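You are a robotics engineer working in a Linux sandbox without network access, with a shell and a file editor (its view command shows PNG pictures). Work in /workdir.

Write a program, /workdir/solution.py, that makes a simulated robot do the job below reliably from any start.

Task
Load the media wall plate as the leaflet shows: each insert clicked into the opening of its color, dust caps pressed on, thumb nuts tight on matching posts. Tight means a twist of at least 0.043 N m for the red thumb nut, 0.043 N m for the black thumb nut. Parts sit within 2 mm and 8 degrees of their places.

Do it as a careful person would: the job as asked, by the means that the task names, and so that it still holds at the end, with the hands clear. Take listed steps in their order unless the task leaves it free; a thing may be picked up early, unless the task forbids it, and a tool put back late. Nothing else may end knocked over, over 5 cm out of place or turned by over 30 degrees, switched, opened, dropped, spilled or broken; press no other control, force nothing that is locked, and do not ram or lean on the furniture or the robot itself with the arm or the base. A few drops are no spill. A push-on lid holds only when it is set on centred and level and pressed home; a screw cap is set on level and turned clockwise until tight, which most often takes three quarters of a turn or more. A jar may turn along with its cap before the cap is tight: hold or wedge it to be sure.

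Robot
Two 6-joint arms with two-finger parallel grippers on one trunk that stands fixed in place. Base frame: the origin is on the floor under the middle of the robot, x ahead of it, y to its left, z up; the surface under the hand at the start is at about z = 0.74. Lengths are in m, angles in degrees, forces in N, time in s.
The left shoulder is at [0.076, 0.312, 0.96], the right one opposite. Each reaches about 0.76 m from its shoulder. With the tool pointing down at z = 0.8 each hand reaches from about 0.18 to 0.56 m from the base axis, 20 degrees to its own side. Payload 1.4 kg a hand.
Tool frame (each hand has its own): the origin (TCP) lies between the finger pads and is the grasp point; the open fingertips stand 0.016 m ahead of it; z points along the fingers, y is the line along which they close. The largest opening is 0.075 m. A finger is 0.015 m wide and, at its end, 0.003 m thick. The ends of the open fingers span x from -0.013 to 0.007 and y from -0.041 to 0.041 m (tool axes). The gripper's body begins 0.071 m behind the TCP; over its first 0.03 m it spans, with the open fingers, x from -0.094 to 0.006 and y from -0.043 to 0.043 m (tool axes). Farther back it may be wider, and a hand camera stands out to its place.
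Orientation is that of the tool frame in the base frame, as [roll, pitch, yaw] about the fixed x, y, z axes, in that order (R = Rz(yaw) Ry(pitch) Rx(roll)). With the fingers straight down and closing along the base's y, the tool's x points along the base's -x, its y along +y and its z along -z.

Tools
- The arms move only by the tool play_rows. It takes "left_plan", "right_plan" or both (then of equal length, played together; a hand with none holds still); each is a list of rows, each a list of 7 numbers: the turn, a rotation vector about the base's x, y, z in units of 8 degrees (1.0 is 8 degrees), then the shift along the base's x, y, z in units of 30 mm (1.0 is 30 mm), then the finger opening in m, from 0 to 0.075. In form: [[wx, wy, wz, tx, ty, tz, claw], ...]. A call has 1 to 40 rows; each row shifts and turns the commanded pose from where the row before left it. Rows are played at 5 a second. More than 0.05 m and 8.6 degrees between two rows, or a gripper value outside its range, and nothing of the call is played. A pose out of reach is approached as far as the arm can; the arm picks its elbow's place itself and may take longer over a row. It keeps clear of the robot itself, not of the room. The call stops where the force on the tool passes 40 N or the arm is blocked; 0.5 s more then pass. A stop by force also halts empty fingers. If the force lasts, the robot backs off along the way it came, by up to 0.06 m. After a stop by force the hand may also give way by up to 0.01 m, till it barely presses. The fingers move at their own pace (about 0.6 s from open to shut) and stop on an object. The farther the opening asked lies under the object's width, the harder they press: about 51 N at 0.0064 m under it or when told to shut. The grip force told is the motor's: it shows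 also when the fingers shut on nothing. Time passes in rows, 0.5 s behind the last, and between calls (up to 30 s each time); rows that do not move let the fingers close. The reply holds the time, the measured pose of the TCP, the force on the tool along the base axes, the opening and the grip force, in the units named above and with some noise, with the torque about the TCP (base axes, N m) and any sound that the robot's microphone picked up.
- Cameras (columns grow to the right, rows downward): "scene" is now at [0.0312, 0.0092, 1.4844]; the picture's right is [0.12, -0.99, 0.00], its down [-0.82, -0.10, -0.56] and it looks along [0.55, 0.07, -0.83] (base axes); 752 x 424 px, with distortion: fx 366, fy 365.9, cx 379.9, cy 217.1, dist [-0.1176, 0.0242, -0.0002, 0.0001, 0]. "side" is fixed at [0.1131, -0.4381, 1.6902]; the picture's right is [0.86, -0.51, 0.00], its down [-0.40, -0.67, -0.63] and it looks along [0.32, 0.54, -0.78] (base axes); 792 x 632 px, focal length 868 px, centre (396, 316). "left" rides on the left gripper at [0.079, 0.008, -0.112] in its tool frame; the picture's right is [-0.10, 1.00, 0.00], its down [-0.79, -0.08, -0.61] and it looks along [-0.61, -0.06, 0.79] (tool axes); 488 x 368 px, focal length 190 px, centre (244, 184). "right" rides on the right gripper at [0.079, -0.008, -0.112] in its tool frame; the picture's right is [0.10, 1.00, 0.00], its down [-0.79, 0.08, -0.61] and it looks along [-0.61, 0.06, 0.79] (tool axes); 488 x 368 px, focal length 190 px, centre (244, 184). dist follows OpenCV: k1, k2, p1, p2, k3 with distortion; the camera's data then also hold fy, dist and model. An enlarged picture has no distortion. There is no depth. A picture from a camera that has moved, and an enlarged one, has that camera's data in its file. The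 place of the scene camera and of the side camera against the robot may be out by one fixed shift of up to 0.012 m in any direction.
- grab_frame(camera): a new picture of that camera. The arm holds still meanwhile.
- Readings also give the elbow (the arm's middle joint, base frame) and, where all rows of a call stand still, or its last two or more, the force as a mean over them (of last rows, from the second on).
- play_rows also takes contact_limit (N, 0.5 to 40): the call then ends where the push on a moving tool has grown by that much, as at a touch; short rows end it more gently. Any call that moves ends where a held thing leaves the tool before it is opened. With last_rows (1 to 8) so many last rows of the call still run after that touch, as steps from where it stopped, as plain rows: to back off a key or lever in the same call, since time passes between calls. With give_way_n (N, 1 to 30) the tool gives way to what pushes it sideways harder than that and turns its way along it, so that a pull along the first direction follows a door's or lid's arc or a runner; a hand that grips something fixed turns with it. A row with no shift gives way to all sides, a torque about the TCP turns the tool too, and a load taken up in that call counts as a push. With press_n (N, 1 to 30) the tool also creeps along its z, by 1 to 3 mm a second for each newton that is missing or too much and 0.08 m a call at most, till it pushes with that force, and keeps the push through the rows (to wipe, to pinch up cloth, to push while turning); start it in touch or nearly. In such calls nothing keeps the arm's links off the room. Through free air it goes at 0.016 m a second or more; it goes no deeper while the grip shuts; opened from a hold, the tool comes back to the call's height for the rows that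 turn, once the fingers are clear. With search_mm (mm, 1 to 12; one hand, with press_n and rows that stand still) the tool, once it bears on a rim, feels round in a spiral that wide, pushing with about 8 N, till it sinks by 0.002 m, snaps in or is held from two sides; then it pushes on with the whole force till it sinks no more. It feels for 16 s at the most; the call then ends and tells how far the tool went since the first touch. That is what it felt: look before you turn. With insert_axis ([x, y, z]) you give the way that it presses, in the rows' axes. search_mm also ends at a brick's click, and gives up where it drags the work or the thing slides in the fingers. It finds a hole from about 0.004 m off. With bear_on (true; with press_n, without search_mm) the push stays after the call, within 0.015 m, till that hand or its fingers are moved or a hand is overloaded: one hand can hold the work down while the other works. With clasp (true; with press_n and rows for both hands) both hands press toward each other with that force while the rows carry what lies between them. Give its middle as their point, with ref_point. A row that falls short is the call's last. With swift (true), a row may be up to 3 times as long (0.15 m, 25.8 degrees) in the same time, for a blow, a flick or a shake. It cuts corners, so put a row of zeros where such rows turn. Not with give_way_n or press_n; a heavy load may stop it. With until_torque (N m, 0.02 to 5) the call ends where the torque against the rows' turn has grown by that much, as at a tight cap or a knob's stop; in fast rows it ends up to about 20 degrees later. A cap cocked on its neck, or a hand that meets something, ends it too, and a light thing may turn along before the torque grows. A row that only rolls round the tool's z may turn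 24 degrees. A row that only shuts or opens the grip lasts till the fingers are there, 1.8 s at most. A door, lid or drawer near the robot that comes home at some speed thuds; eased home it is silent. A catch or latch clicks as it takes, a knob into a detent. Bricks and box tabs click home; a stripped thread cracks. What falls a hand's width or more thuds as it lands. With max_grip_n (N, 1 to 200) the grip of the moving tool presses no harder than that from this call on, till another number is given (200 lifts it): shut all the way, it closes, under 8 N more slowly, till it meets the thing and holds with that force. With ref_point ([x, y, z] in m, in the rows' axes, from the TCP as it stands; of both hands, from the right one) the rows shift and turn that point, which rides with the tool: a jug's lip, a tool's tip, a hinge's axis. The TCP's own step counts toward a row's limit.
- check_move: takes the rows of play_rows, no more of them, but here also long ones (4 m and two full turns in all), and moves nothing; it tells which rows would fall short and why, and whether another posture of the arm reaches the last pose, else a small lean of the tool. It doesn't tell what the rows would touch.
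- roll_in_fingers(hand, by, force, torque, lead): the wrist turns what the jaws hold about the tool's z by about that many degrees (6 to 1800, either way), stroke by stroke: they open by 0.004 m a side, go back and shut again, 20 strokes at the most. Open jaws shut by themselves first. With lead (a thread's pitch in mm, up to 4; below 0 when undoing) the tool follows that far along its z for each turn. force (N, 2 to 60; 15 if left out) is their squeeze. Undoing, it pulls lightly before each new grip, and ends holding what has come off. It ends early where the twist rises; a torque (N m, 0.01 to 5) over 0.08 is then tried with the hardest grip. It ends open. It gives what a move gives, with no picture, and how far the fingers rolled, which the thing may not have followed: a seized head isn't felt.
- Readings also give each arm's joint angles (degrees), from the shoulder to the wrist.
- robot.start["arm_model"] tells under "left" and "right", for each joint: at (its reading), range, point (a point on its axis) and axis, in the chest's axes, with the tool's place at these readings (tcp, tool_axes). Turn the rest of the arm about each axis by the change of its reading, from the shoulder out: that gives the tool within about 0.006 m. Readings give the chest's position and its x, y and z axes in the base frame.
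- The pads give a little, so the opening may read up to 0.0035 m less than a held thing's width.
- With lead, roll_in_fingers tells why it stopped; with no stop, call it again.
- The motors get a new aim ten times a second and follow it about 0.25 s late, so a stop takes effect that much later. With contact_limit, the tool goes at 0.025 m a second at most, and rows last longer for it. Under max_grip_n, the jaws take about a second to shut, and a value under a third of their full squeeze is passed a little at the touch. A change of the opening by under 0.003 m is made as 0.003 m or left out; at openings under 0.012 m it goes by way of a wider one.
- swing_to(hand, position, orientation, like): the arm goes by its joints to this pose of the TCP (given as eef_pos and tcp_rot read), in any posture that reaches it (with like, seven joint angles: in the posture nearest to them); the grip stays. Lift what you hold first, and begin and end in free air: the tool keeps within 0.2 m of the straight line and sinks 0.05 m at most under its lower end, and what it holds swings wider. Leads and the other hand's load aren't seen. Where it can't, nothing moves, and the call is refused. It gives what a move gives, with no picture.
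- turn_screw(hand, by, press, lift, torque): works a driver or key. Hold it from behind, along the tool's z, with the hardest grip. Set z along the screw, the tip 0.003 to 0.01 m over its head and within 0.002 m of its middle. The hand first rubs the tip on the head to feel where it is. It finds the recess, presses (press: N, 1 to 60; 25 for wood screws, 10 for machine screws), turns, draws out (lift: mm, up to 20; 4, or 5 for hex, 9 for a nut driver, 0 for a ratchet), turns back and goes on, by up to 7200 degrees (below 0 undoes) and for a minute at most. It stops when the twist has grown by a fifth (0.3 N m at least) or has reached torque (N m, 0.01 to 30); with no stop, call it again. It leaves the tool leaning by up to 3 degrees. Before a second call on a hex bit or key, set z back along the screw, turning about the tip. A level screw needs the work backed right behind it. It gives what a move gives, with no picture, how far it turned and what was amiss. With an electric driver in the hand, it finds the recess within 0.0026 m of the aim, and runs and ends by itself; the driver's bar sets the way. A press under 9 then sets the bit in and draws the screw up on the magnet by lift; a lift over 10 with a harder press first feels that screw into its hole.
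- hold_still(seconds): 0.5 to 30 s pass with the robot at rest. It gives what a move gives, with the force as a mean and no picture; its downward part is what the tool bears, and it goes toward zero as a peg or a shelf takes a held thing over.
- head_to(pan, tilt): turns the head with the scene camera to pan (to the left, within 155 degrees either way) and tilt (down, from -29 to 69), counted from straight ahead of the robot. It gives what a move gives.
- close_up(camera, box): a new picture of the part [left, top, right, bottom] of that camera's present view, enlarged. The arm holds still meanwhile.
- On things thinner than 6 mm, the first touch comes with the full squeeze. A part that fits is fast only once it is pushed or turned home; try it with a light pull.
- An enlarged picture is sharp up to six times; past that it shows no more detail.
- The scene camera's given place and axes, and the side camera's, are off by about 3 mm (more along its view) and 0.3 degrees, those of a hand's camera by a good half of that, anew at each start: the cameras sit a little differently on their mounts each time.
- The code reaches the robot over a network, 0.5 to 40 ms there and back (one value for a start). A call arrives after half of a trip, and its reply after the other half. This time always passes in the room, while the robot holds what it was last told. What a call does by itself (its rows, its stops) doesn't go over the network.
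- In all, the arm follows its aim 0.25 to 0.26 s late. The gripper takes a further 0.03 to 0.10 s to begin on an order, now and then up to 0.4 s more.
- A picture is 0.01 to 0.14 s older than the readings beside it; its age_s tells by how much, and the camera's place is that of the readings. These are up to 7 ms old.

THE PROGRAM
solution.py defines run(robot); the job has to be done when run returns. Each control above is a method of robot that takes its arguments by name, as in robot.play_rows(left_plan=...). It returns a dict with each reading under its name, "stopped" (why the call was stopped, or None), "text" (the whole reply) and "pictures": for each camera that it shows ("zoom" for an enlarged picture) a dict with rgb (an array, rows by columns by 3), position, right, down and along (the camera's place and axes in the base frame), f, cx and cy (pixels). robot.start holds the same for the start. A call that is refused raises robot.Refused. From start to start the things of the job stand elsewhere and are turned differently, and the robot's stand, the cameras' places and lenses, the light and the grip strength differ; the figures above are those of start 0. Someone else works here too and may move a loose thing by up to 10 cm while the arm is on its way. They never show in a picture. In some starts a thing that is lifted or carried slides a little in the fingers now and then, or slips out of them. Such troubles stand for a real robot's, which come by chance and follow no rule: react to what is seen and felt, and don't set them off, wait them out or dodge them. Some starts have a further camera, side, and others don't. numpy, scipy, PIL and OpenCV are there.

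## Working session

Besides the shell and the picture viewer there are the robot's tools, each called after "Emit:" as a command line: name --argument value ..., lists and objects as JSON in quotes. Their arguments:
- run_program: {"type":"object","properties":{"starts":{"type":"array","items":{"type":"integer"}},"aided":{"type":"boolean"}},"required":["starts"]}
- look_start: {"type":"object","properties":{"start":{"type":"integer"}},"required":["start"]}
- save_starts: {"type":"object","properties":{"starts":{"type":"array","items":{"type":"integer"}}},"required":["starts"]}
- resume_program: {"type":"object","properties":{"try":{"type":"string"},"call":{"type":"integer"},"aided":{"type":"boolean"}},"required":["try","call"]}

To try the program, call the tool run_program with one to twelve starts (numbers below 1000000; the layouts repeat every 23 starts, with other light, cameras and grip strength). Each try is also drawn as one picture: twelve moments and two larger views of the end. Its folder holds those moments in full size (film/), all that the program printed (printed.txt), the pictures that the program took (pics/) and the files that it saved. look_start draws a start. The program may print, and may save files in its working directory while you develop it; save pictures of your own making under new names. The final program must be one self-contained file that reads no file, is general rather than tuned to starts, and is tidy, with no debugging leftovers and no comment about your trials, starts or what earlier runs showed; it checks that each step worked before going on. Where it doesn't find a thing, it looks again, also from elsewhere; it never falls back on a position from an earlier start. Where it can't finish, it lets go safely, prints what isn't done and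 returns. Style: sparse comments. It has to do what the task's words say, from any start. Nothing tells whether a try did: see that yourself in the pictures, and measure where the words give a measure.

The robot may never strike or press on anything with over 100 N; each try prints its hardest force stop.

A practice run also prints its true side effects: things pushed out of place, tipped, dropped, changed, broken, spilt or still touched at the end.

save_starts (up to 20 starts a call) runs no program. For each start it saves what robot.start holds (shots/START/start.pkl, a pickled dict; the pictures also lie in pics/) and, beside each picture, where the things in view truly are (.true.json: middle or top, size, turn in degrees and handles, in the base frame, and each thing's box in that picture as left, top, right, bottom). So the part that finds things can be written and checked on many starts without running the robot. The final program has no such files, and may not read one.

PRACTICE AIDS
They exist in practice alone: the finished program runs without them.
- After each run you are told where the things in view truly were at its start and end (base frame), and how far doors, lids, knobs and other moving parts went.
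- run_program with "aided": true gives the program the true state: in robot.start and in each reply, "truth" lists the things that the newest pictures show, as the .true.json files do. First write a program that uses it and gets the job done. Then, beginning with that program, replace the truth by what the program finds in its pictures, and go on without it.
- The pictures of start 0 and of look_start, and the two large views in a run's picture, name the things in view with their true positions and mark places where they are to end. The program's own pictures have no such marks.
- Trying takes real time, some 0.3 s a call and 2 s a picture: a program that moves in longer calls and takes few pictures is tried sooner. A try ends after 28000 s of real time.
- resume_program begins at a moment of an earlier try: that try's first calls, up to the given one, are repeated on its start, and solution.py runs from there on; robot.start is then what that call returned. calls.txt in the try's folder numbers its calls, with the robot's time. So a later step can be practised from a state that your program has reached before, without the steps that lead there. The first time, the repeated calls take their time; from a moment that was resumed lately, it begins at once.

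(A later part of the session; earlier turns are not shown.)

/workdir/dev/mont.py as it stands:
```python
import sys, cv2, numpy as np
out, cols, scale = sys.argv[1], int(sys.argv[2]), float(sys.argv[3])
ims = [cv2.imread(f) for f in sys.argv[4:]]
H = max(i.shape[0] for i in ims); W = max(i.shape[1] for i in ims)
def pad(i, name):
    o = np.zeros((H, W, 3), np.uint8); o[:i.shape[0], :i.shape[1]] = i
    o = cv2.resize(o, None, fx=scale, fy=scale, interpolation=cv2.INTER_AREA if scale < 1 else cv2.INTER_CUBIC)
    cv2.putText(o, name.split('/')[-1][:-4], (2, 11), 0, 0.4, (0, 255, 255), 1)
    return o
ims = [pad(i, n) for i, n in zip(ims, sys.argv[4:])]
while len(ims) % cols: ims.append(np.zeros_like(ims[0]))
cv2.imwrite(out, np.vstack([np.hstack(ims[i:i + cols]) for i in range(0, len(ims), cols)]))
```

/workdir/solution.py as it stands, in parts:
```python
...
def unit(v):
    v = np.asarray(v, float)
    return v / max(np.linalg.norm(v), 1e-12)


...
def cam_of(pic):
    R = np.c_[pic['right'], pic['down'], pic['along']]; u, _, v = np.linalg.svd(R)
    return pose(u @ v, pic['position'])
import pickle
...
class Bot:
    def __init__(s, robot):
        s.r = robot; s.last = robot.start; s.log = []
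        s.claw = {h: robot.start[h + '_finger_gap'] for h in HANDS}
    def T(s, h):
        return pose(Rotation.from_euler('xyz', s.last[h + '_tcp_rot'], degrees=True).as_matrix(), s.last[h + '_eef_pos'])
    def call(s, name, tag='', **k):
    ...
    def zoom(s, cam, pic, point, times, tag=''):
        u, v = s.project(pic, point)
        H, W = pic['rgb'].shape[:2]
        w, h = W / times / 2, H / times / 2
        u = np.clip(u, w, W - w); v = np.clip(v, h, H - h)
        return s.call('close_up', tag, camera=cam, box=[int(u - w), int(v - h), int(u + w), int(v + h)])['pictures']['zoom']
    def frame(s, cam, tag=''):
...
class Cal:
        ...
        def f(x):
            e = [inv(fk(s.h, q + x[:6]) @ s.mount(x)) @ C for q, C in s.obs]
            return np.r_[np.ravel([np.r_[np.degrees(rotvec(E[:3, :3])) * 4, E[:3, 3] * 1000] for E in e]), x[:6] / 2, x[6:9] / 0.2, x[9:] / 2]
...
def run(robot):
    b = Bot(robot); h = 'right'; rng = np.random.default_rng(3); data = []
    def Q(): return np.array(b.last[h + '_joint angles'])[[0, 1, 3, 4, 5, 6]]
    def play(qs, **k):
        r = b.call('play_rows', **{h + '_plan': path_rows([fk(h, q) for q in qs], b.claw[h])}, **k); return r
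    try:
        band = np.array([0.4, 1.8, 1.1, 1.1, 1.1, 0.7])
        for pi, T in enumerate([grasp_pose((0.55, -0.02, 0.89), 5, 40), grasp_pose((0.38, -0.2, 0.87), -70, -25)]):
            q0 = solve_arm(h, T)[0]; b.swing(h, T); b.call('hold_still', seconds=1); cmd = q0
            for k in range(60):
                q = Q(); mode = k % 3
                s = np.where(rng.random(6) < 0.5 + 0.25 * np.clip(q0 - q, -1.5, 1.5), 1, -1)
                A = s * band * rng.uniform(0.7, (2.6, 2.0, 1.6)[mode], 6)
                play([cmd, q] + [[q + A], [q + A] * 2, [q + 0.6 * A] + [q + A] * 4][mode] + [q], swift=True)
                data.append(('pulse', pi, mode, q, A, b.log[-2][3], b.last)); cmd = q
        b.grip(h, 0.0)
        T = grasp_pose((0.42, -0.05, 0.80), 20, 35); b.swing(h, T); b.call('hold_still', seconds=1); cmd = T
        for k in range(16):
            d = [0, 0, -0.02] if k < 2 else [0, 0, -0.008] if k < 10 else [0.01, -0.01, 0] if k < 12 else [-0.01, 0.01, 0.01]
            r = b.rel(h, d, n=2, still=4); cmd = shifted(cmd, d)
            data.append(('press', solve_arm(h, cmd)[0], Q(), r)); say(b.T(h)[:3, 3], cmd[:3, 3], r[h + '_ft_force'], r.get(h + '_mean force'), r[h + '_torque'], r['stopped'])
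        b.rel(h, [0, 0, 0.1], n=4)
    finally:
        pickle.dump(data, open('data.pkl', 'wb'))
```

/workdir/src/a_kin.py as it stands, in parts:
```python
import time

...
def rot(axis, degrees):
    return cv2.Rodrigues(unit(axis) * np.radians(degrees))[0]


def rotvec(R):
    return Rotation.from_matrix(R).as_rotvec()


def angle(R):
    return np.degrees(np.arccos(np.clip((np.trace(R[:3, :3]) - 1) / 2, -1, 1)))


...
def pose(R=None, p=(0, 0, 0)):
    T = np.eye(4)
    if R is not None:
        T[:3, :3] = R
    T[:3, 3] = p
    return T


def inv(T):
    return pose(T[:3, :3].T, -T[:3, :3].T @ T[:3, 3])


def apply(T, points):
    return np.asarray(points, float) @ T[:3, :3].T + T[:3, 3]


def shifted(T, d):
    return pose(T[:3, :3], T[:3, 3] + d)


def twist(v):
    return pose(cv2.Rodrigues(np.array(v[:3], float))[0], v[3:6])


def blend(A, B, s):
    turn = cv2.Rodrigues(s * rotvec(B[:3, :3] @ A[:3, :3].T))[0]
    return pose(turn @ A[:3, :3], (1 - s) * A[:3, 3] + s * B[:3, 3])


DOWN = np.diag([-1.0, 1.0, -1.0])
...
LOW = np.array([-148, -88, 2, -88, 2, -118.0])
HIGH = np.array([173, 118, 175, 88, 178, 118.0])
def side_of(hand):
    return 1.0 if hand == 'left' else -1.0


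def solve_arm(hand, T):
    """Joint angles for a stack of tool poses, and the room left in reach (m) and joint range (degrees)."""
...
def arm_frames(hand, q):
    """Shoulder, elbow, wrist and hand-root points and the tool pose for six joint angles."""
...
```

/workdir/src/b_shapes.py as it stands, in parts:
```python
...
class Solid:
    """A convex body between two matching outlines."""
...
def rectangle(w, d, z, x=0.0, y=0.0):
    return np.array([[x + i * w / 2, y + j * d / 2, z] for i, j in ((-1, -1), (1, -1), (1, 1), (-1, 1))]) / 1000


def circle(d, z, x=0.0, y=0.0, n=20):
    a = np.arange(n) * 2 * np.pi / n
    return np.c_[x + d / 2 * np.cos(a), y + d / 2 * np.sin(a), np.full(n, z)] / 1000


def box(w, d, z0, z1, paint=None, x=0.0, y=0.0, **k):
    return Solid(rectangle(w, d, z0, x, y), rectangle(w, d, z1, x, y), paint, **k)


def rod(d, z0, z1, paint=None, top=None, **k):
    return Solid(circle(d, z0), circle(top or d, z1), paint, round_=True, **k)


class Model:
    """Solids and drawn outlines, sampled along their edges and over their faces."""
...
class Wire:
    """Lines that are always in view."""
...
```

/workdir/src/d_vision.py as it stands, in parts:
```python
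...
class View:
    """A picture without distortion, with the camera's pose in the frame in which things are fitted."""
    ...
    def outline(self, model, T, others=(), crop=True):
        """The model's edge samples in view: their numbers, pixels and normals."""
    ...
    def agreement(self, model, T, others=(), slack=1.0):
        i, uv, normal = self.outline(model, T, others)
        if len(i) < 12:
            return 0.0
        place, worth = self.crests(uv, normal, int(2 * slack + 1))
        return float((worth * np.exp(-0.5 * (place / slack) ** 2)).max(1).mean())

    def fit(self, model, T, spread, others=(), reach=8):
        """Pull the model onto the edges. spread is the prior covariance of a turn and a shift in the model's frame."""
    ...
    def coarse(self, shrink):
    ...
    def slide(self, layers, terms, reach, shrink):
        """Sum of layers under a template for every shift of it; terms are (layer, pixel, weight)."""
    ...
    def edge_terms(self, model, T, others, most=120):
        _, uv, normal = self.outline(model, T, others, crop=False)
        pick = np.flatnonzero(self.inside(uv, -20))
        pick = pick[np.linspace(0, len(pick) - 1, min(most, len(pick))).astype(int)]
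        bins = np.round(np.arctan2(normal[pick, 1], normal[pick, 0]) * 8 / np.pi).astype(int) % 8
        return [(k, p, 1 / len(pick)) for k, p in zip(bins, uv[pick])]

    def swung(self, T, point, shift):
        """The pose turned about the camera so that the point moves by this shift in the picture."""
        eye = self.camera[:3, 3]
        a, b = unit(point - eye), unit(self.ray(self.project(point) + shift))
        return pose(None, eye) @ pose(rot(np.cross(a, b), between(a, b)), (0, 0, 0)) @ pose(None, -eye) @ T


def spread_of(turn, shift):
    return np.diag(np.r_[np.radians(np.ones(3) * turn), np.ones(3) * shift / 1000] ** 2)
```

```bash
cd /workdir
cat > src/c_things.py <<'E'


# ---------------------------------------------------------------- the things of the job

TABLE, PLATE_TOP, BOARD_TOP = 0.74, 0.78, 0.752
OPENINGS = {'blue': (-46, 21), 'white': (0, 21), 'red': (46, 21), 'orange': (-46, -21), 'grey': (0, -21), 'black': (46, -21)}


def holder_model():
    holes = [(rectangle(15.1, 16.7, 0, x, y), Z) for x, y in OPENINGS.values()]
    labels = [(rectangle(22.1, 9.1, 0, x, np.sign(y) * 38.6), Z) for x, y in OPENINGS.values()]
    rails = [box(188.9, 28.6, -34, -5, y=y) for y in (-54.9, 54.9)]
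    return Model([box(161.8, 114.2, -5, 0), *rails, box(210, 162, -40, -34, edges=False)], holes + labels, 0.003, 0.01)


def board_model():
    pockets = [(rectangle(15.9, 17.5, 24, x, 33), Z) for x in (-50, 0, 50)]
    return Model([box(160, 120, -12, 0), box(150, 40, 0, 24, y=33)], pockets, 0.003, 0.01)


def insert_model(paint, height, extras=(), outlines=()):
    nose = [box(14.6, 16.2, -7.5, 0, paint), Solid(rectangle(11.8, 13.4, -9), rectangle(14.6, 16.2, -7.5), paint)]
    return Model([box(16.6, 20.6, 0, height, paint), box(8.5, 21.6, 0.3, 9.2, paint), *nose, *extras], outlines)


def jack_model(paint):
    return insert_model(paint, 14, [box(3.5, 18, 14, 22, 'white', x=x) for x in (-5, 5)])


def post_model(paint):
    return insert_model(paint, 14, [rod(10.6, -20, -9, 'brass'), rod(8.5, -21, -20, 'brass', 10.6),
                                    rod(5.9, 14, 24.8, 'brass'), rod(5.9, 24.8, 26, 'brass', 4.2)])


def coax_model():
    return insert_model('white', 13, [rod(9.4, -18, -9, 'brass'), rod(7.6, -19, -18, 'brass', 9.4),
                                      rod(9.4, 13, 24, 'brass'), rod(9.4, 24, 25, 'brass', 7.6)])


def cap_model():
    walls = [box(2.1, 23.2, 0, 8, 'white', x=x) for x in (-8.15, 8.15)] + [box(14.2, 2, 0, 8, 'white', y=y) for y in (-10.6, 10.6)]
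    return Model([box(18.4, 23.2, 8, 11.5, 'white'), *walls])


def nut_model(paint):
    return Model([rod(13.4, 0, 1, paint, 15.1), rod(15.1, 1, 14.6, paint), rod(15.1, 14.6, 15.5, paint, 11, edges='outline'),
                  rod(11, 15.5, 16, paint, 4, edges='outline')], [(circle(6.7, 0), -Z)])


def finger_outline(gap):
    tips = [[(4.5, s * (gap / 2 + t), 16.6) for t in (0.6, 2)] for s in (-1, 1)]
    backs = [[(7.6, s * (gap / 2 + t), z) for t, z in ((1.45, 12.6), (6.4, -15.3), (13.95, -33.4))] for s in (-1, 1)]
    return Wire([np.array(line) / 1000 for line in tips + backs])
E
cat > src/e_arm.py <<'E'


# ---------------------------------------------------------------- arms

STIFFNESS = np.array([80, 80, 80, 10, 10, 10.0])
OPEN = 0.075


def camera_of(picture):
    u, _, v = np.linalg.svd(np.c_[picture['right'], picture['down'], picture['along']])
    return pose(u @ v, picture['position'])


def gap_of(A, B):
    """Turn (degrees) and shift (mm) from A to B, in A's axes."""
    D = inv(A) @ B
    return np.r_[np.degrees(rotvec(D[:3, :3])), 1000 * D[:3, 3]]


def zoom(robot, name, lens, camera, point, width):
    """An enlarged view that is about this wide at the point."""
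    p = apply(inv(camera), point)
    size = np.array(lens['rgb'].shape[1::-1], float)
    x = p[:2] / max(p[2], 0.02)
    if lens.get('dist') is not None:
        x = x * (1 + lens['dist'][0] * (x @ x) + lens['dist'][1] * (x @ x) ** 2)
    half = size / 2 * np.clip(width * lens['f'] / max(p[2], 0.02) / size[0], 1 / 6, 1)
    middle = np.clip(np.array([lens['cx'], lens['cy']]) + lens['f'] * x, half, size - half)
    area = [int(round(v)) for v in (*(middle - half), *(middle + half))]
    return robot.close_up(camera=name, box=area)['pictures']['zoom']


class Arm:
    """One arm, driven in joint angles so that friction and softness can be allowed for."""

    def __init__(self, robot, hand):
        self.robot, self.hand, self.side = robot, hand, side_of(hand)
        self.take(robot.start)
        self.aim, self.claw, self.in_step = self.q, self.gap, False
        self.lens = robot.start['pictures'][hand]
        self.mount = self.rated_mount = inv(self.read_pose) @ camera_of(self.lens)
        self.offsets, self.base, self.sightings = np.zeros(6), np.zeros(3), []
        self.lag = np.array([[0.4, 1.4, 1, 1, 1, 0.7], [-0.4, -1.4, -1, -1, -1, -0.7]])

    def take(self, reply):
        h, self.reply = self.hand, reply
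        R = Rotation.from_euler('xyz', reply[h + '_tcp_rot'], degrees=True).as_matrix()
        self.read_pose = pose(R, reply[h + '_eef_pos'])
        self.q = solve_arm(h, self.read_pose)[0]
        self.gap = reply[h + '_finger_gap']
        self.force = np.array(reply.get(h + '_mean force', reply[h + '_ft_force']))
        self.torque = np.array(reply[h + '_torque'])

    def tool(self, q=None):
        return shifted(arm_frames(self.hand, (self.q if q is None else q) + self.offsets)[1], self.base)

    def camera(self):
        return self.tool() @ self.mount

    def solve(self, T):
        T = np.array(T)
        T[..., :3, 3] -= self.base
        q, reach, _ = solve_arm(self.hand, T)
        q = q - self.offsets
        return q, reach, np.minimum(q - LOW, HIGH - q).min(-1)

    def joints(self, T):
        return self.solve(T)[0]

    def jacobian(self, q, point):
        """Shift of a point that rides with the tool, and the tool's turn, for each radian of each joint."""
        T = self.tool(q)
        moved = [self.tool(q + d) @ inv(T) for d in np.eye(6) * 0.01]
        return np.array([np.r_[apply(D, point) - point, rotvec(D[:3, :3])] for D in moved]).T / np.radians(0.01)

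    def look(self, point, width):
        return View(zoom(self.robot, self.hand, self.lens, self.camera(), point, width), self.camera())

    def swing(self, q):
        T = arm_frames(self.hand, q)[1]
        turn = Rotation.from_matrix(T[:3, :3]).as_euler('xyz', degrees=True)
        self.robot.swing_to(hand=self.hand, position=T[:3, 3].tolist(), orientation=turn.tolist(), like=np.insert(q, 2, 0).tolist())
        self.aim, self.in_step = q, True
        self.play([q] * 2)

    def play(self, aims, **options):
        """Send the motors through these joint angles. Tells whether all of it was played."""
        path = [self.aim]
        for q in aims:
            A, B, last = arm_frames(self.hand, path[-1])[1], arm_frames(self.hand, q)[1], path[-1]
            n = 1 + int(max(np.linalg.norm(B[:3, 3] - A[:3, 3]) / 0.04, angle(B @ inv(A)) / 7, np.abs(q - last).max() / 9))
            path += [last + (q - last) * (i + 1) / n for i in range(n)]
        poses = [arm_frames(self.hand, q)[1] for q in path]
        rows = [[*(np.degrees(rotvec(B[:3, :3] @ A[:3, :3].T)) / 8).tolist(), *((B[:3, 3] - A[:3, 3]) / 0.03).tolist(), float(self.claw)]
                for A, B in zip(poses, poses[1:])]
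        for i in range(0, len(rows), 40):
            self.take(self.robot.play_rows(**{self.hand + '_plan': rows[i:i + 40]}, **options))
            if self.reply['stopped']:
                self.aim, self.in_step = self.q, False
                return False
        self.aim = path[-1]
        return True

    def follow(self, path, load=0.0, still=1, learn=True):
        """Bring the joints along this path; each motor's aim leads by what its friction takes."""
        before, last, lead, aims = self.q, self.q, self.lag.mean(0), []
        for q in path:
            moving = np.abs(q - last) > 0.04
            lead = np.where(moving, np.where(q > last, self.lag[0], self.lag[1]), lead)
            last = np.where(moving, q, last)
            aims.append(q + lead + load)
        done = self.play(aims + aims[-1:] * still)
        if done and learn:
            for way, sign in enumerate((1, -1)):
                moved = (lead == self.lag[way]) & ((sign * (self.q - before) > 0.1) | (np.abs(self.q - before) > 2))
                seen = np.clip(self.aim - self.q, self.lag[way] - 0.6, self.lag[way] + 0.6)
                self.lag[way] += 0.5 * moved * (seen - self.lag[way])
        return done

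    def line(self, T, step=0.012, **options):
        A = self.tool()
        n = 1 + int(max(np.linalg.norm(T[:3, 3] - A[:3, 3]) / step, angle(T @ inv(A)) / 5))
        return self.follow(self.joints([blend(A, T, (i + 1) / n) for i in range(n)]), **options)

    def settle(self, T, point, within=0.0005, up=0.0015, turn=1.2, rounds=6):
        """Bring a point that rides with the tool to its place, taking up small errors in the wrist."""
        local, scale = apply(inv(T), point), np.r_[within, within, up, np.full(3, np.radians(turn))]
        push = np.zeros(6)
        for _ in range(rounds):
            now = self.tool()
            error = np.r_[point - apply(now, local), rotvec(T[:3, :3] @ now[:3, :3].T)] / scale
            if np.abs(error).max() < 1:
                return True
            J = self.jacobian(self.q, apply(now, local)) * np.radians(1) / scale[:, None]
            choices = []
            for free in itertools.product((0, 1), repeat=6):
                free = np.array(free)
                step = free * np.linalg.solve((J * free).T @ (J * free) + 1e-3 * np.eye(6), (J * free).T @ error)
                scatter = (J * free * [0.15, 0.25, 0.25, 0.15, 0.15, 0.15]) ** 2
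                choices.append((((error - J @ step) ** 2).sum() + 0.5 * scatter.sum() + 1e-3 * step @ step, step))
            step = min(choices, key=lambda c: c[0])[1]
            before = self.q
            if not self.follow([self.q + step + np.where(push * step > 0, push, 0)] * 2, still=0):
                return False
            stuck = (np.abs(step) > 0.04) & (np.abs(self.q - before) < np.minimum(0.08, 0.4 * np.abs(step)))
            push = stuck * (np.where(push * step > 0, push, 0) + 0.15 * np.sign(step))
        return False

    def load(self, q, point, force, torque=(0, 0, 0)):
        """How far the motors' aims must lead for the tool to bear on a point with this force."""
        return np.degrees(self.jacobian(q, point).T @ np.r_[force, torque] / STIFFNESS)

    def grip(self, opening, force=None):
        self.claw = float(np.clip(opening, 0, OPEN))
        self.play([self.aim] * 3, **({'max_grip_n': force} if force else {}))

    def calibrate(self, camera):
        """Refit the joints' offsets, given one more true pose of the hand's camera."""
        self.sightings.append((self.q, camera))

        def mount(x):
            return self.rated_mount @ twist(np.r_[np.radians(x[9:12]), x[12:] / 1000])

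        def misfit(x):
            gaps = [gap_of(shifted(arm_frames(self.hand, q + x[:6])[1], x[6:9] / 1000) @ mount(x), C) for q, C in self.sightings]
            return np.r_[np.ravel(np.array(gaps) * [4, 4, 4, 1, 1, 1]), x / np.repeat([2, 2, 5, 0.15, 0.3], 3)]

        x = least_squares(misfit, np.zeros(15)).x
        self.offsets, self.base, self.mount = x[:6], x[6:9] / 1000, mount(x)
E
sed -i 's/^import time$/import itertools/' src/a_kin.py
cat >> src/d_vision.py <<'E'


def locate(view, model, T, reach, spread, others=(), turns=(-4, 0, 4), scales=(0.9, 0.95, 1, 1.05, 1.1)):
    """Find a large thing whose picture is out by up to reach pixels. Gives how well it agrees, and its pose."""
    eye, middle, found = view.camera[:3, 3], T[:3, 3], []
    for turn, scale in itertools.product(turns, scales):
        H = pose(rot(middle - eye, turn) @ T[:3, :3], eye + (middle - eye) * scale)
        total, r = view.slide(view.coarse(4), view.edge_terms(model, H, others), reach, 4)
        v, u = np.unravel_index(total.argmax(), total.shape)
        found.append((total[v, u], view.swung(H, H[:3, 3], (np.array([u, v]) - r) * 4)))
    fits = []
    for _, H in sorted(found, key=lambda f: -f[0])[:3]:
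        for width in (16, 4):
            H = view.fit(model, H, spread, others, width)[0]
        fits.append((view.agreement(model, H, others), H))
    return max(fits, key=lambda f: f[0])
E
cat > dev/base1.py <<'E'
import pickle
np.set_printoptions(precision=2, suppress=True, linewidth=200)
OUT = open('out.txt', 'w')
def say(*a): print(*a, file=OUT, flush=True)
def draw(view, items, others=()):
    im = np.ascontiguousarray(view.rgb[..., ::-1]).copy()
    for model, T, col in items:
        for p in view.outline(model, T, others)[1]:
            cv2.circle(im, tuple(np.round(p * 8).astype(int)), 5, col, -1, cv2.LINE_AA, 3)
    return im
COUNT = [0]
def show(view, items, name, others=()):
    COUNT[0] += 1; cv2.imwrite(f'v{COUNT[0]:03d}_{name}.png', draw(view, [(m, T, (0, 255, 0)) for m, T in items], others))
def grasp_pose(p, yaw, tilt):
    return pose(rot(Z, yaw) @ DOWN @ rot(Y, -tilt), p)
def truth(reply, name):
    return [t for t in reply['truth'] if name in t['name']]
def extra(r):
    return [l for l in r['text'].split('\n') if not l.startswith(('left', 'right', 'chest', 'head'))]
HOLDER = holder_model()
def travel(arm, T):
    q = arm.joints(T); n = 1 + int(np.abs(q - arm.q).max() / 8)
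    arm.follow([arm.q + (q - arm.q) * (i + 1) / n for i in range(n)], still=2)
def startup(robot, h, P):
    arm = Arm(robot, h); sd = arm.side
    arm.claw = OPEN; arm.swing(arm.joints(grasp_pose((0.33, 0.25 * sd, 0.95), 0, 0)))
    v = arm.look(apply(arm.tool(), (0, 0, 0)), 0.135); W = finger_outline(75)
    fits = []
    for depth in (-3, 0, 3):
        sc, T = locate(v, W, arm.tool() @ pose(None, arm.mount[:3, 2] * depth / 1000), 16, spread_of(0.2, 2), turns=(0,), scales=(1,))
        fits.append((sc, T))
    sc, T = max(fits, key=lambda f: f[0]); e = apply(inv(arm.tool()), T[:3, 3]); say('fingers', h, round(sc, 2), e * 1000)
    arm.mount = arm.rated_mount = shifted(arm.mount, -e)
    for d, yaw, tilt in (((-0.08, 0.1, 0.16), -70, 10), ((-0.04, 0.05, 0.12), -20, 25), ((-0.08, 0.0, 0.13), 15, 20)):
        travel(arm, grasp_pose(P[:3, 3] + np.array(d) * [1, sd, 1], yaw * sd, tilt))
        v = arm.look(P[:3, 3], 0.29); sc, T = locate(v, HOLDER, P, 100, spread_of(5, 20))
        if sc > 0.4: arm.calibrate(P @ inv(T) @ v.camera)
    say('cal', arm.offsets, arm.base * 1000, 'lag', arm.lag.ravel())
    return arm
E
cat > dev/e6.py <<'E'
def run(robot):
    t = truth(robot.start, 'holder')[0]; P = pose(rot(Z, t['yaw']), (*t['centre'][:2], 0.78))
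    arm = startup(robot, 'left', P)
    for name, M, hgt, tilt in (('blue', jack_model('blue'), 0.031, 42), ('orange', jack_model('orange'), 0.031, 42)):
        t = truth(robot.start, name)[0]; S = pose(rot(Z, t['yaw']), np.array(t['centre']) + [0, 0, 0.009 - hgt / 2])
        G = grasp_pose((0, 0, 0.0118), 90, tilt) @ pose(None, (0, 0, -0.008))
        arm.claw = 0.034
        travel(arm, shifted(S @ G, [-0.02, 0, 0.09])); arm.line(shifted(S @ G, [-0.012, 0, 0.03]))
        v = arm.look(apply(S, M.middle), 0.09); sc, S2 = locate(v, M, S, 60, spread_of(3, 4), scales=(0.97, 1, 1.03)); show(v, [(M, S2)], 'pre')
        say(name, 'seen', round(sc, 2), gap_of(S, S2)); S = pose(rot(Z, np.degrees(np.arctan2(S2[1, 0], S2[0, 0]))), S2[:3, 3])
        arm.line(shifted(S @ G, [0, 0, 0.012])); say('line', gap_of(S @ G, arm.tool()))
        arm.line(S @ G, step=0.006); say('line', gap_of(S @ G, arm.tool()), arm.force)
        ok = arm.settle(S @ G, S[:3, 3] + [0, 0, 0.01], 0.0008, 0.001, 1.5); say('settle', ok, gap_of(S @ G, arm.tool()), arm.force, arm.reply['t'])
        v = arm.look(apply(S, M.middle), 0.07); show(v, [(M, S)], 'at')
        arm.grip(0); say('grip', arm.gap, arm.force, gap_of(S @ G, arm.tool()), extra(arm.reply))
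        H = inv(arm.tool()) @ S
        arm.line(shifted(arm.tool(), [0, 0, 0.02]), step=0.005); say('lift', arm.gap, arm.force, extra(arm.reply))
        arm.line(shifted(arm.tool(), [0, 0, 0.04]))
        v = arm.look(apply(arm.tool() @ H, M.middle), 0.07); sc, S2 = locate(v, M, arm.tool() @ H, 30, spread_of(3, 2), turns=(0,), scales=(1,)); show(v, [(M, S2)], 'held')
        say('held', round(sc, 2), gap_of(arm.tool() @ H, S2)); H = inv(arm.tool()) @ S2
        seat = lambda P: P @ pose(None, (*np.array(OPENINGS[name]) / 1000, 0))
        travel(arm, shifted(seat(P) @ inv(H), [0, 0, 0.06])); arm.line(shifted(seat(P) @ inv(H), [0, 0, 0.02]))
        Pl = P
        for k in range(2):
            v = arm.look(seat(P)[:3, 3], 0.17); sc, P2 = locate(v, HOLDER, Pl, 24, spread_of(1, 3), [(M, arm.tool() @ H)], turns=(0,), scales=(1,)); show(v, [(HOLDER, P2), (M, arm.tool() @ H)], 'hover')
            say('plate', round(sc, 2), gap_of(seat(Pl), seat(P2))); Pl = P2
            goal = shifted(seat(Pl), [0, 0, 0.012])
            ok = arm.settle(goal @ inv(H), apply(goal, (0, 0, -0.009))); say('settle', ok, gap_of(goal, arm.tool() @ H), arm.reply['t'], arm.lag.ravel())
        goal = seat(Pl)
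        arm.line(shifted(goal, [0, 0, 0.001]) @ inv(H), step=0.003, learn=False); say('down', gap_of(goal, arm.tool() @ H), arm.force, extra(arm.reply))
        v = arm.look(goal[:3, 3], 0.07); show(v, [(HOLDER, Pl), (M, arm.tool() @ H)], 'down')
        base = arm.aim
        for F in (3, 6, 10, 15, 20, 25, 30):
            aim = base + arm.load(arm.q, goal[:3, 3] + [0, 0, 0.008], (0, 0, -F))
            done = arm.play([(arm.aim + aim) / 2, aim, aim, aim]); say('push', F, done, gap_of(goal, arm.tool() @ H), arm.force, arm.torque, extra(arm.reply))
            if not done or 'click' in arm.reply['text']: break
        v = arm.look(goal[:3, 3], 0.07); show(v, [(HOLDER, Pl), (M, arm.tool() @ H)], 'pushed')
        arm.play([(arm.aim + arm.q) / 2, arm.q, arm.q]); say('eased', gap_of(goal, arm.tool() @ H), arm.force)
        arm.grip(0.03); arm.line(shifted(arm.tool(), [0, 0, 0.06]))
        v = arm.look(goal[:3, 3], 0.12); show(v, [], 'left'); say(truth(arm.robot.grab_frame(camera='scene'), name))
    arm.line(shifted(arm.tool(), [-0.1, 0.1, 0.06]))
E
cat > mk.sh <<'E'
#!/bin/bash
cd /workdir; cat src/a_kin.py src/b_shapes.py src/c_things.py src/d_vision.py src/e_arm.py "$@" > solution.py; python3 -m py_compile solution.py && echo built
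E
chmod +x mk.sh; ./mk.sh dev/base1.py dev/e6.py
```

```text
built
```

Emit:
run_program --starts '[1,2,3]' --aided true

```text
start 1: the program ran to its end; ended at 89 s after 80 calls; force stops 0; side effects: none; picture: runs/010_start1/film.png
truly, at the start (base frame, m): wall plate holder middle [0.551, 0.005, 0.76], turned -94.0 degrees; grey video coupler middle [0.572, 0.3, 0.783], turned -90.0 degrees; orange data jack middle [0.572, 0.25, 0.782], turned -90.0 degrees; blue data jack middle [0.572, 0.2, 0.782], turned -90.0 degrees; black speaker post middle [0.572, -0.16, 0.778], turned -90.0 degrees; white coax coupler middle [0.469, -0.2, 0.748], turned 82.0 degrees; red speaker post middle [0.439, -0.173, 0.748], turned -95.0 degrees; dust cap middle [0.604, 0.165, 0.752], turned -148.0 degrees; dust cap middle [0.49, 0.215, 0.758], turned 37.0 degrees; red thumb nut middle [0.526, -0.2, 0.76], turned -124.0 degrees; black thumb nut middle [0.51, -0.24, 0.76], turned -90.0 degrees; jack parts board middle [0.54, 0.25, 0.758], turned -90.0 degrees
truly, at the end (base frame, m): wall plate holder middle [0.551, 0.005, 0.76], turned -94.0 degrees; grey video coupler middle [0.572, 0.297, 0.783], turned -91.0 degrees; orange data jack middle [0.532, 0.053, 0.787], turned -94.0 degrees; blue data jack middle [0.574, 0.05, 0.791], turned -94.0 degrees; black speaker post middle [0.572, -0.16, 0.778], turned -90.0 degrees; white coax coupler middle [0.469, -0.2, 0.748], turned 82.0 degrees; red speaker post middle [0.439, -0.173, 0.748], turned -95.0 degrees; dust cap middle [0.603, 0.164, 0.752], turned -138.0 degrees; dust cap middle [0.489, 0.214, 0.758], turned 37.0 degrees; red thumb nut middle [0.526, -0.2, 0.76], turned -124.0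 degrees; black thumb nut middle [0.51, -0.24, 0.76], turned -90.0 degrees; jack parts board middle [0.539, 0.248, 0.758], turned -91.0 degrees; wall plate leaflet middle [0.79, 0.039, 0.873], turned -94.0 degrees; post parts board middle [0.54, -0.21, 0.758], turned -90.0 degrees

start 2: the program ran to its end; ended at 99 s after 93 calls; force stops 0; side effects: none; picture: runs/010_start2/film.png
truly, at the start (base frame, m): wall plate holder middle [0.549, 0.037, 0.76], turned -96.0 degrees; grey video coupler middle [0.572, 0.3, 0.783], turned -90.0 degrees; orange data jack middle [0.572, 0.25, 0.782], turned -90.0 degrees; blue data jack middle [0.572, 0.2, 0.782], turned -90.0 degrees; black speaker post middle [0.481, -0.182, 0.76], turned 177.0 degrees; white coax coupler middle [0.617, -0.237, 0.75], turned 4.0 degrees; red speaker post middle [0.491, -0.116, 0.748], turned -155.0 degrees; dust cap middle [0.581, 0.345, 0.749], turned 176.0 degrees; dust cap middle [0.487, 0.275, 0.758], turned -32.0 degrees; red thumb nut middle [0.567, -0.341, 0.747], turned 159.0 degrees; black thumb nut middle [0.519, -0.198, 0.76], turned -110.0 degrees; jack parts board middle [0.54, 0.25, 0.758], turned -90.0 degrees; post parts board middle [0.54, -0.21, 0.758], turned -90.0 degrees
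truly, at the end (base frame, m): wall plate holder middle [0.549, 0.037, 0.76], turned -96.0 degrees; grey video coupler middle [0.572, 0.298, 0.783], turned -90.0 degrees; orange data jack middle [0.529, 0.085, 0.79], turned -96.0 degrees; blue data jack middle [0.575, 0.08, 0.787], turned -96.0 degrees; black speaker post middle [0.481, -0.182, 0.76], turned 177.0 degrees; white coax coupler middle [0.617, -0.237, 0.75], turned 4.0 degrees; red speaker post middle [0.491, -0.116, 0.748], turned -155.0 degrees; dust cap middle [0.581, 0.345, 0.749], turned 176.0 degrees; dust cap middle [0.486, 0.274, 0.758], turned -32.0 degrees; red thumb nut middle [0.567, -0.341, 0.747], turned 159.0 degrees; black thumb nut middle [0.519, -0.198, 0.76], turned -110.0 degrees; jack parts board middle [0.539, 0.248, 0.758], turned -90.0 degrees; wall plate leaflet middle [0.789, 0.014, 0.873], turned -96.0 degrees; post parts board middle [0.54, -0.21, 0.758], turned -90.0 degrees

start 3: the program ran to its end; ended at 97 s after 89 calls; force stops 0; side effects: none; picture: runs/010_start3/film.png
truly, at the start (base frame, m): wall plate holder middle [0.552, 0.008, 0.76], turned -90.0 degrees; grey video coupler middle [0.572, 0.324, 0.783], turned -83.0 degrees; orange data jack middle [0.578, 0.274, 0.782], turned -83.0 degrees; blue data jack middle [0.585, 0.224, 0.782], turned -83.0 degrees; black speaker post middle [0.541, -0.171, 0.76], turned -73.0 degrees; white coax coupler middle [0.499, -0.111, 0.75], turned 90.0 degrees; red speaker post middle [0.636, -0.143, 0.75], turned 10.0 degrees; dust cap middle [0.469, 0.349, 0.749], turned 75.0 degrees; dust cap middle [0.509, 0.166, 0.749], turned 6.0 degrees; red thumb nut middle [0.523, -0.217, 0.76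], turned -134.0 degrees; black thumb nut middle [0.442, -0.214, 0.748], turned 95.0 degrees; jack parts board middle [0.546, 0.27, 0.758], turned -83.0 degrees; post parts board middle [0.54, -0.21, 0.758], turned -90.0 degrees
truly, at the end (base frame, m): wall plate holder middle [0.552, 0.008, 0.76], turned -90.0 degrees; grey video coupler middle [0.57, 0.322, 0.783], turned -83.0 degrees; orange data jack middle [0.53, 0.054, 0.787], turned -90.0 degrees; blue data jack middle [0.568, 0.054, 0.79], turned -90.0 degrees; black speaker post middle [0.541, -0.171, 0.76], turned -73.0 degrees; white coax coupler middle [0.499, -0.111, 0.75], turned 90.0 degrees; red speaker post middle [0.636, -0.143, 0.75], turned 10.0 degrees; dust cap middle [0.469, 0.349, 0.749], turned 75.0 degrees; dust cap middle [0.509, 0.166, 0.749], turned 6.0 degrees; red thumb nut middle [0.523, -0.217, 0.76], turned -134.0 degrees; black thumb nut middle [0.442, -0.214, 0.748], turned 95.0 degrees; jack parts board middle [0.544, 0.268, 0.758], turned -83.0 degrees; wall plate leaflet middle [0.798, 0.094, 0.873], turned -86.0 degrees; post parts board middle [0.54, -0.21, 0.758], turned -90.0 degrees
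```

```bash
cd /workdir && cat runs/010_start1/out.txt | cut -c1-230; echo; grep -v "^line\|^push [36] " runs/010_start2/out.txt | cut -c1-200; python3 dev/mont.py /tmp/a.png 4 0.9 runs/010_start1/v00[1-8]*.png
```

```text
fingers left 0.7 [-3.77  1.47  1.03]
cal [-0.4  -0.33  0.03 -1.48 -1.47  2.32] [-6.74  4.59 -2.13] lag [ 0.37  1.61  1.03  1.01  1.12  0.91 -0.4  -1.4  -1.06 -1.08 -1.03 -0.64]
blue seen 0.54 [ 0.67 -0.32  0.09 -0.78  3.29 -1.37]
line [  0.15   0.     0.2   -7.18  -1.73 -10.18]
line [-0.12  0.2   0.13  2.82 -0.66 -1.62] [-0.8  0.4  1.5]
settle False [ 0.04 -0.39  0.03 -0.42 -0.93 -1.38] [0.  0.1 0. ] 25.9
grip 0.016 [-0.41  0.04  0.07] [ 0.03 -0.39  0.03 -0.42 -0.73 -1.38] ['t: 27.2']
lift 0.016 [-0.4  0.3 -1.2] ['t: 29.0']
held 0.51 [-1.48 -0.01 -0.34  0.86 -1.06  1.05]
plate 0.75 [ 0.51 -0.17  0.52 -2.17  1.63  0.21]
settle True [-0.51  0.81  0.31  0.03 -0.2  -1.31] 36.3 [ 0.25  1.38  1.09  1.25  1.08  0.81 -0.51 -1.99 -1.47 -1.45 -1.06 -0.8 ]
plate 0.72 [-0.07 -0.16  0.06  1.14 -0.02  0.54]
settle True [-0.43  0.01  0.96 -0.01  0.2  -1.38] 41.0 [ 0.25  1.38  1.09  1.25  1.08  0.81 -0.51 -1.99 -1.47 -1.45 -0.99 -0.87]
down [-0.11  0.01  0.26 -0.3   0.32  6.82] [-1.2 -0.1  3.7] ['t: 42.6']
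push 3 True [-0.19  0.09 -0.08 -0.15 -0.52  4.61] [-1.76  0.29  6.11] [0.01 0.08 0.03] ['t: 43.9']
push 6 True [-0.09  0.01 -0.15 -0.5  -1.02  2.65] [-2.08  0.68 10.51] [-0.01  0.06  0.  ] ['t: 45.2']
push 10 True [-0.28  0.1  -0.38 -0.64 -2.    1.02] [-2.75  0.27 13.65] [0.02 0.01 0.03] ['t: 46.6']
push 15 False [ 0.21  0.07 -0.27  0.04 -0.1   2.99] [-2.89 -0.08 18.81] [-0.07 -0.01 -0.05] ['t: 48.4', 'stops so far: 1', 'stopped in row 4 (left hand): the arm was blocked; the commanded pose is now the measured one']
eased [ 0.21  0.07 -0.27  0.14  0.    3.39] [-2.15  0.71  3.52]
[{'name': 'blue data jack', 'centre': [0.574, 0.05, 0.791], 'size': [0.017, 0.021, 0.031], 'yaw': -94.0, 'tilt': 2, 'foot_top_z': [0.775, 0.806]}]
orange seen 0.56 [ 0.61 -0.92 -0.13  0.62  3.5  -2.  ]
line [ 0.04  0.44  0.42 -7.57 -0.42 -8.05]
line [-0.42 -0.36 -0.06 -0.98  3.62 -0.07] [-0.4 -0.8  1.1]
settle True [ 0.74 -0.12  0.03 -0.21  0.21 -0.47] [ 0.3  0.3 -0.6] 61.6
grip 0.0162 [ 0.01 -0.11 -0.03] [ 0.64 -0.22  0.02 -0.85  0.92 -0.44] ['t: 63.0', 'stops so far: 1']
lift 0.0162 [-0.7 -0.9 -2. ] ['t: 64.7', 'stops so far: 1']
held 0.52 [-2.38 -0.36 -0.17 -0.61 -0.56  1.27]
plate 0.64 [ 0.36 -0.28  0.33  0.74  0.24 -0.49]
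settle True [-1.   -0.04 -0.18 -0.14  0.45 -1.19] 71.5 [ 0.36  0.96  0.72  0.89  1.41  1.06 -0.28 -2.25 -1.68 -1.91 -0.92 -0.54]
plate 0.6 [ 0.01 -0.01  0.02 -0.1   0.75  0.61]
settle True [-0.96 -0.56  0.42  0.02  0.13 -1.35] 73.5 [ 0.36  0.96  0.72  0.89  1.41  1.07 -0.28 -2.25 -1.68 -1.79 -0.92 -0.54]
down [-0.13 -0.32  0.1  -0.15  0.    6.86] [-1.6  0.   1.6] ['t: 75.0', 'stops so far: 1']
push 3 True [ 0.1   0.03  0.05 -0.18 -0.74  4.34] [-1.68  0.6   6.02] [-0.01  0.05 -0.02] ['t: 76.4', 'stops so far: 1']
push 6 True [ 0.    0.11  0.02 -0.27 -1.28  2.52] [-1.65  0.74  8.89] [-0.03  0.06  0.01] ['t: 77.7', 'stops so far: 1']
push 10 True [-0.19  0.19 -0.11 -0.43 -2.15  0.49] [-1.63  0.51 12.89] [-0.03  0.01 -0.02] ['t: 79.0', 'stops so far: 1']
push 15 False [ 0.3   0.08  0.13 -0.2   0.32 -0.83] [-0.6  -0.17 17.57] [0.08 0.1  0.04] ['t: 80.9', 'heard: snap', 'stops so far: 2', 'stopped in row 4 (left hand): the arm was blocked; the commanded pose is now the measured one'
eased [ 0.3   0.08  0.13 -0.12  0.63 -0.33] [-1.68  0.78  3.48]
[{'name': 'orange data jack', 'centre': [0.532, 0.053, 0.787], 'size': [0.017, 0.021, 0.031], 'yaw': -94.0, 'tilt': 3, 'foot_top_z': [0.771, 0.803]}]

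fingers left 0.71 [ 2.15  2.11 -1.96]
cal [-0.03  0.16  0.34 -0.04  0.39 -1.83] [0.07 0.33 1.21] lag [ 0.35  1.33  1.13  1.05  1.23  0.76 -0.4  -1.7  -0.87 -1.3  -1.1  -0.69]
blue seen 0.59 [-0.2   0.03  0.41 -0.11 -0.01 -0.32]
settle False [-0.3  -0.15  0.12  0.31 -0.57 -0.97] [ 0.5 -0.3  0.2] 25.2
grip 0.016 [ 0.37  0.09 -0.09] [-0.41 -0.35  0.13 -0.62 -0.67 -0.81] ['t: 26.6']
lift 0.016 [ 0.2  1.  -2.5] ['t: 28.3']
held 0.58 [-1.21  0.8   0.12  0.53  1.36  1.41]
plate 0.73 [ 0.42 -0.3   0.61 -2.23  0.87  0.14]
settle False [-0.17  1.    0.81  0.02 -0.35 -0.63] 39.0 [ 0.2   1.46  0.88  1.57  1.2   0.7  -0.21 -1.99 -1.58 -1.33 -1.01 -0.83]
plate 0.71 [ 0.01 -0.13 -0.23  1.98 -0.7   0.98]
settle False [-0.34  0.47  0.62 -0.22  0.45 -1.68] 44.7 [ 0.2   1.46  0.88  1.57  1.2   0.73 -0.21 -1.99 -1.58 -1.33 -1.01 -0.75]
down [-0.05  0.41  0.15 -1.03  0.89  6.06] [-0.5  0.2  3.2] ['t: 46.2']
push 10 True [-0.04  0.33 -0.12 -0.92 -1.4  -0.7 ] [-0.86  0.32 11.93] [ 0.03 -0.04  0.01] ['t: 50.2']
push 15 False [ 0.46  0.22 -0.06 -0.8   0.76 -0.97] [ 0.35 -0.15 15.16] [0.04 0.09 0.02] ['t: 52.0', 'heard: snap', 'stops so far: 1', 'stopped in row 4 (left hand): the arm was blocked; the commanded
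eased [ 0.46  0.22  0.04 -0.83  0.96 -0.67] [-2.36  0.98  3.7 ]
[{'name': 'blue data jack', 'centre': [0.575, 0.08, 0.787], 'size': [0.017, 0.021, 0.031], 'yaw': -96.0, 'tilt': 2, 'foot_top_z': [0.771, 0.803]}]
orange seen 0.52 [ 0.81 -0.21  0.42 -0.31  1.67 -0.6 ]
settle True [-0.05  0.19  0.09  0.54  0.16  0.23] [-0.2 -0.1  0.6] 64.0
grip 0.016 [-0.22 -0.14  0.3 ] [-0.28  0.3   0.16  0.68  0.57  0.09] ['t: 65.3', 'stops so far: 1']
lift 0.016 [-0.2 -0.6 -2. ] ['t: 67.0', 'stops so far: 1']
held 0.53 [-1.1   0.06 -0.14 -0.61 -1.82  1.06]
plate 0.66 [ 0.33 -0.3   0.25  0.31  0.19 -0.28]
settle False [-0.98 -0.18  0.22 -0.87 -0.81 -1.48] 78.0 [ 0.33  0.96  0.74  0.87  1.65  0.88 -0.04 -2.4  -1.25 -2.25 -0.81 -0.52]
plate 0.6 [-0.01 -0.06  0.17 -1.3   0.21  0.72]
settle True [-0.49  0.28  0.28  0.27  0.43 -1.06] 82.7 [ 0.33  0.96  0.74  0.7   1.61  0.73 -0.04 -2.4  -1.25 -2.19 -0.81 -0.56]
down [ 0.95 -0.52 -0.15  1.82  4.5   7.57] [-1.5  0.2  3.5] ['t: 84.2', 'stops so far: 1']
push 10 True [ 0.62 -0.26 -0.57  1.81  2.79  4.38] [-3.46  1.14 16.5 ] [0.07 0.08 0.04] ['t: 88.2', 'stops so far: 1']
push 15 True [ 0.11 -0.07 -0.56  1.11  0.75  2.38] [-3.68  1.54 21.05] [ 0.08  0.02 -0.02] ['t: 89.5', 'stops so far: 1']
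push 20 False [ 1.13 -0.23 -0.38  2.    4.08  7.5 ] [-3.91  1.44 24.57] [0.08 0.   0.  ] ['t: 91.4', 'stops so far: 2', 'stopped in row 4 (left hand): the arm was blocked; the commanded pose is now th
eased [ 1.23 -0.22 -0.38  1.65  4.68  8.1 ] [-2.64  1.02  4.93]
[{'name': 'orange data jack', 'centre': [0.529, 0.085, 0.79], 'size': [0.017, 0.021, 0.031], 'yaw': -96.0, 'tilt': 26, 'foot_top_z': [0.772, 0.809]}]
```

View /tmp/a.png

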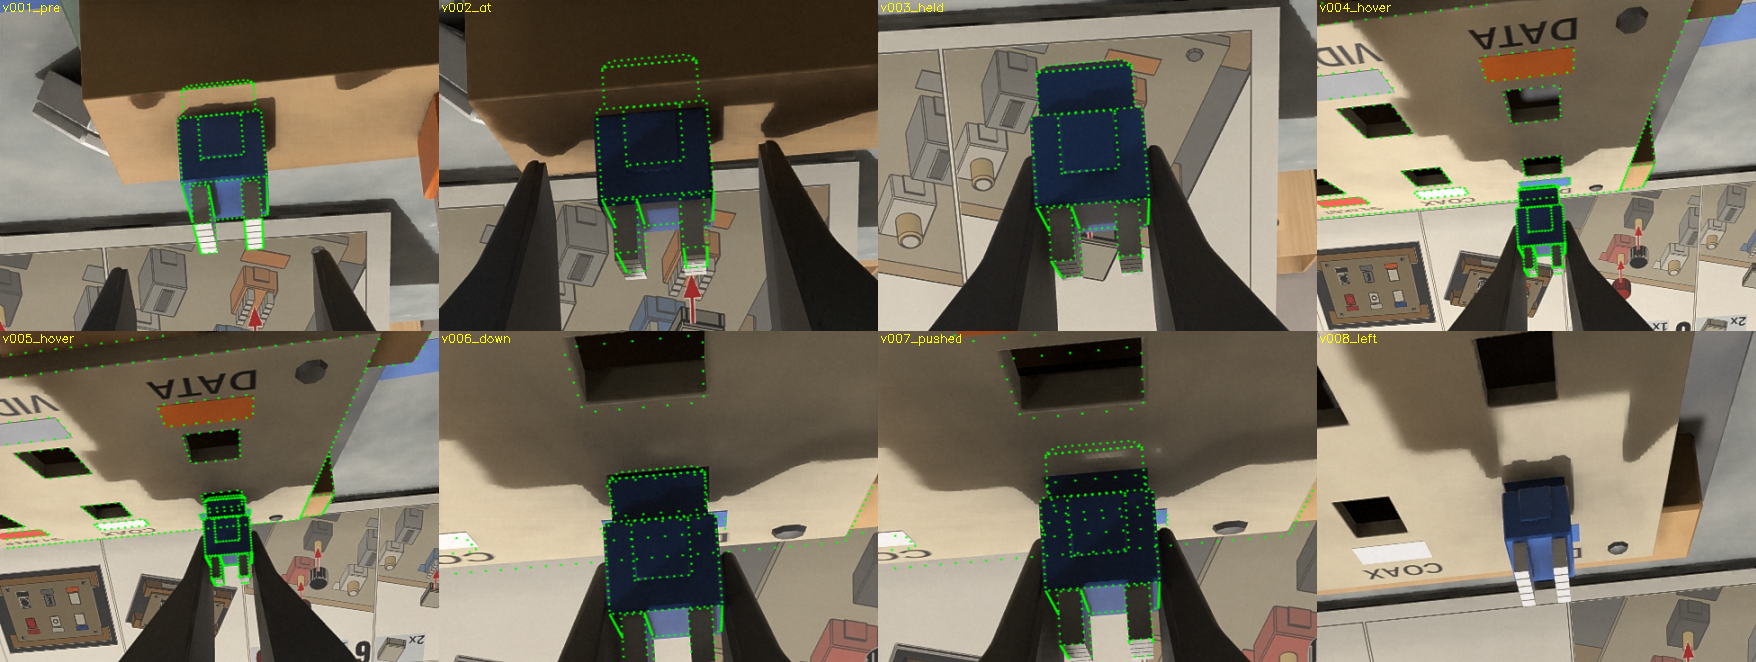

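```bash
cd /workdir
cat > dev/e7.py <<'E'
def run(robot):
    t = truth(robot.start, 'holder')[0]; P = pose(rot(Z, t['yaw']), (*t['centre'][:2], 0.78))
    arm = startup(robot, 'left', P); arm.grip(0)
    tip = np.array([0.004, 0, 0.016])
    def lag():
        A, B = arm_frames('left', arm.q)[1], arm_frames('left', arm.aim)[1]
        return round(np.linalg.norm(A[:3, 3] - B[:3, 3]) * 1000), round(angle(A @ inv(B)), 1), (arm.aim - arm.q).round(1)
    for tilt, share, mode in ((35, 1, 'hold'), (35, 0.5, 'hold'), (58, 1, 'hold'), (58, 0.5, 'hold'), (35, 1, 'short'), (58, 1, 'short'), (35, 1, 'long')):
        p = apply(P, (-0.023, 0, 0)); T = grasp_pose(p, -15, tilt) @ pose(None, -tip)
        travel(arm, shifted(T, [0, 0, 0.04])); arm.line(shifted(T, [0, 0, -0.002]), step=0.008, learn=False)
        base, q0 = arm.aim, arm.q; say('==', tilt, share, mode, gap_of(T, arm.tool()), arm.force)
        for F in (6, 9, 12, 15, 18, 21, 24, 27, 30, 33) if mode == 'hold' else (15, 22, 30):
            J = arm.jacobian(q0, p); f = np.array([0, 0, -F]); out = unit([*(p[:2] - [0.06, 0.3]), 0])
            f = f + (1 - share) * out * -(J[:3, 3] @ f) / (J[:3, 3] @ out)
            aim = base + arm.load(q0, p, f); l = None
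            if mode == 'hold': done = arm.play([aim] * 6)
            elif mode == 'long': done = arm.play([base + (aim - base) * s for s in (0.2, 0.4, 0.6, 0.8, 1, 1, 1, 0.5, 0)])
            else: done = arm.play([aim])
            keep = arm.aim; arm.aim = aim; l = lag(); arm.aim = keep
            say(F, done, l, arm.force.round(1), (arm.tool()[:3, 3] - T[:3, 3]) * 1000, [e[:60] for e in extra(arm.reply) if 'stopped' in e or e.startswith('t:')])
            if not done: break
            if mode == 'short': say('  back', arm.play([base]), arm.force.round(1))
        arm.play([arm.q]); arm.line(shifted(arm.tool(), [0, 0, 0.05]), learn=False); arm.swing(arm.q)
        say(truth(robot.grab_frame(camera='scene'), 'holder'))
    p = apply(P, (-0.023, 0, 0)); T = grasp_pose(p, -15, 35) @ pose(None, -tip)
    travel(arm, shifted(T, [-0.12, 0, 0.04])); arm.line(shifted(T, [-0.1, 0, -0.018])); arm.line(shifted(T, [-0.068, 0, -0.018])); base = arm.aim
    for F in (3, 6, 10, 15, 20):
        done = arm.play([base + arm.load(arm.q, p + [-0.07, 0, -0.018], (F, 0, 0))] * 4); say('shove', F, done, arm.force, arm.tool()[:3, 3] * 1000)
        if arm.tool()[0, 3] > T[0, 3] - 0.05: break
    arm.play([arm.q]); arm.line(shifted(arm.tool(), [-0.05, 0, 0.08]))
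E
./mk.sh dev/base1.py dev/e7.py
```

```text
built
```

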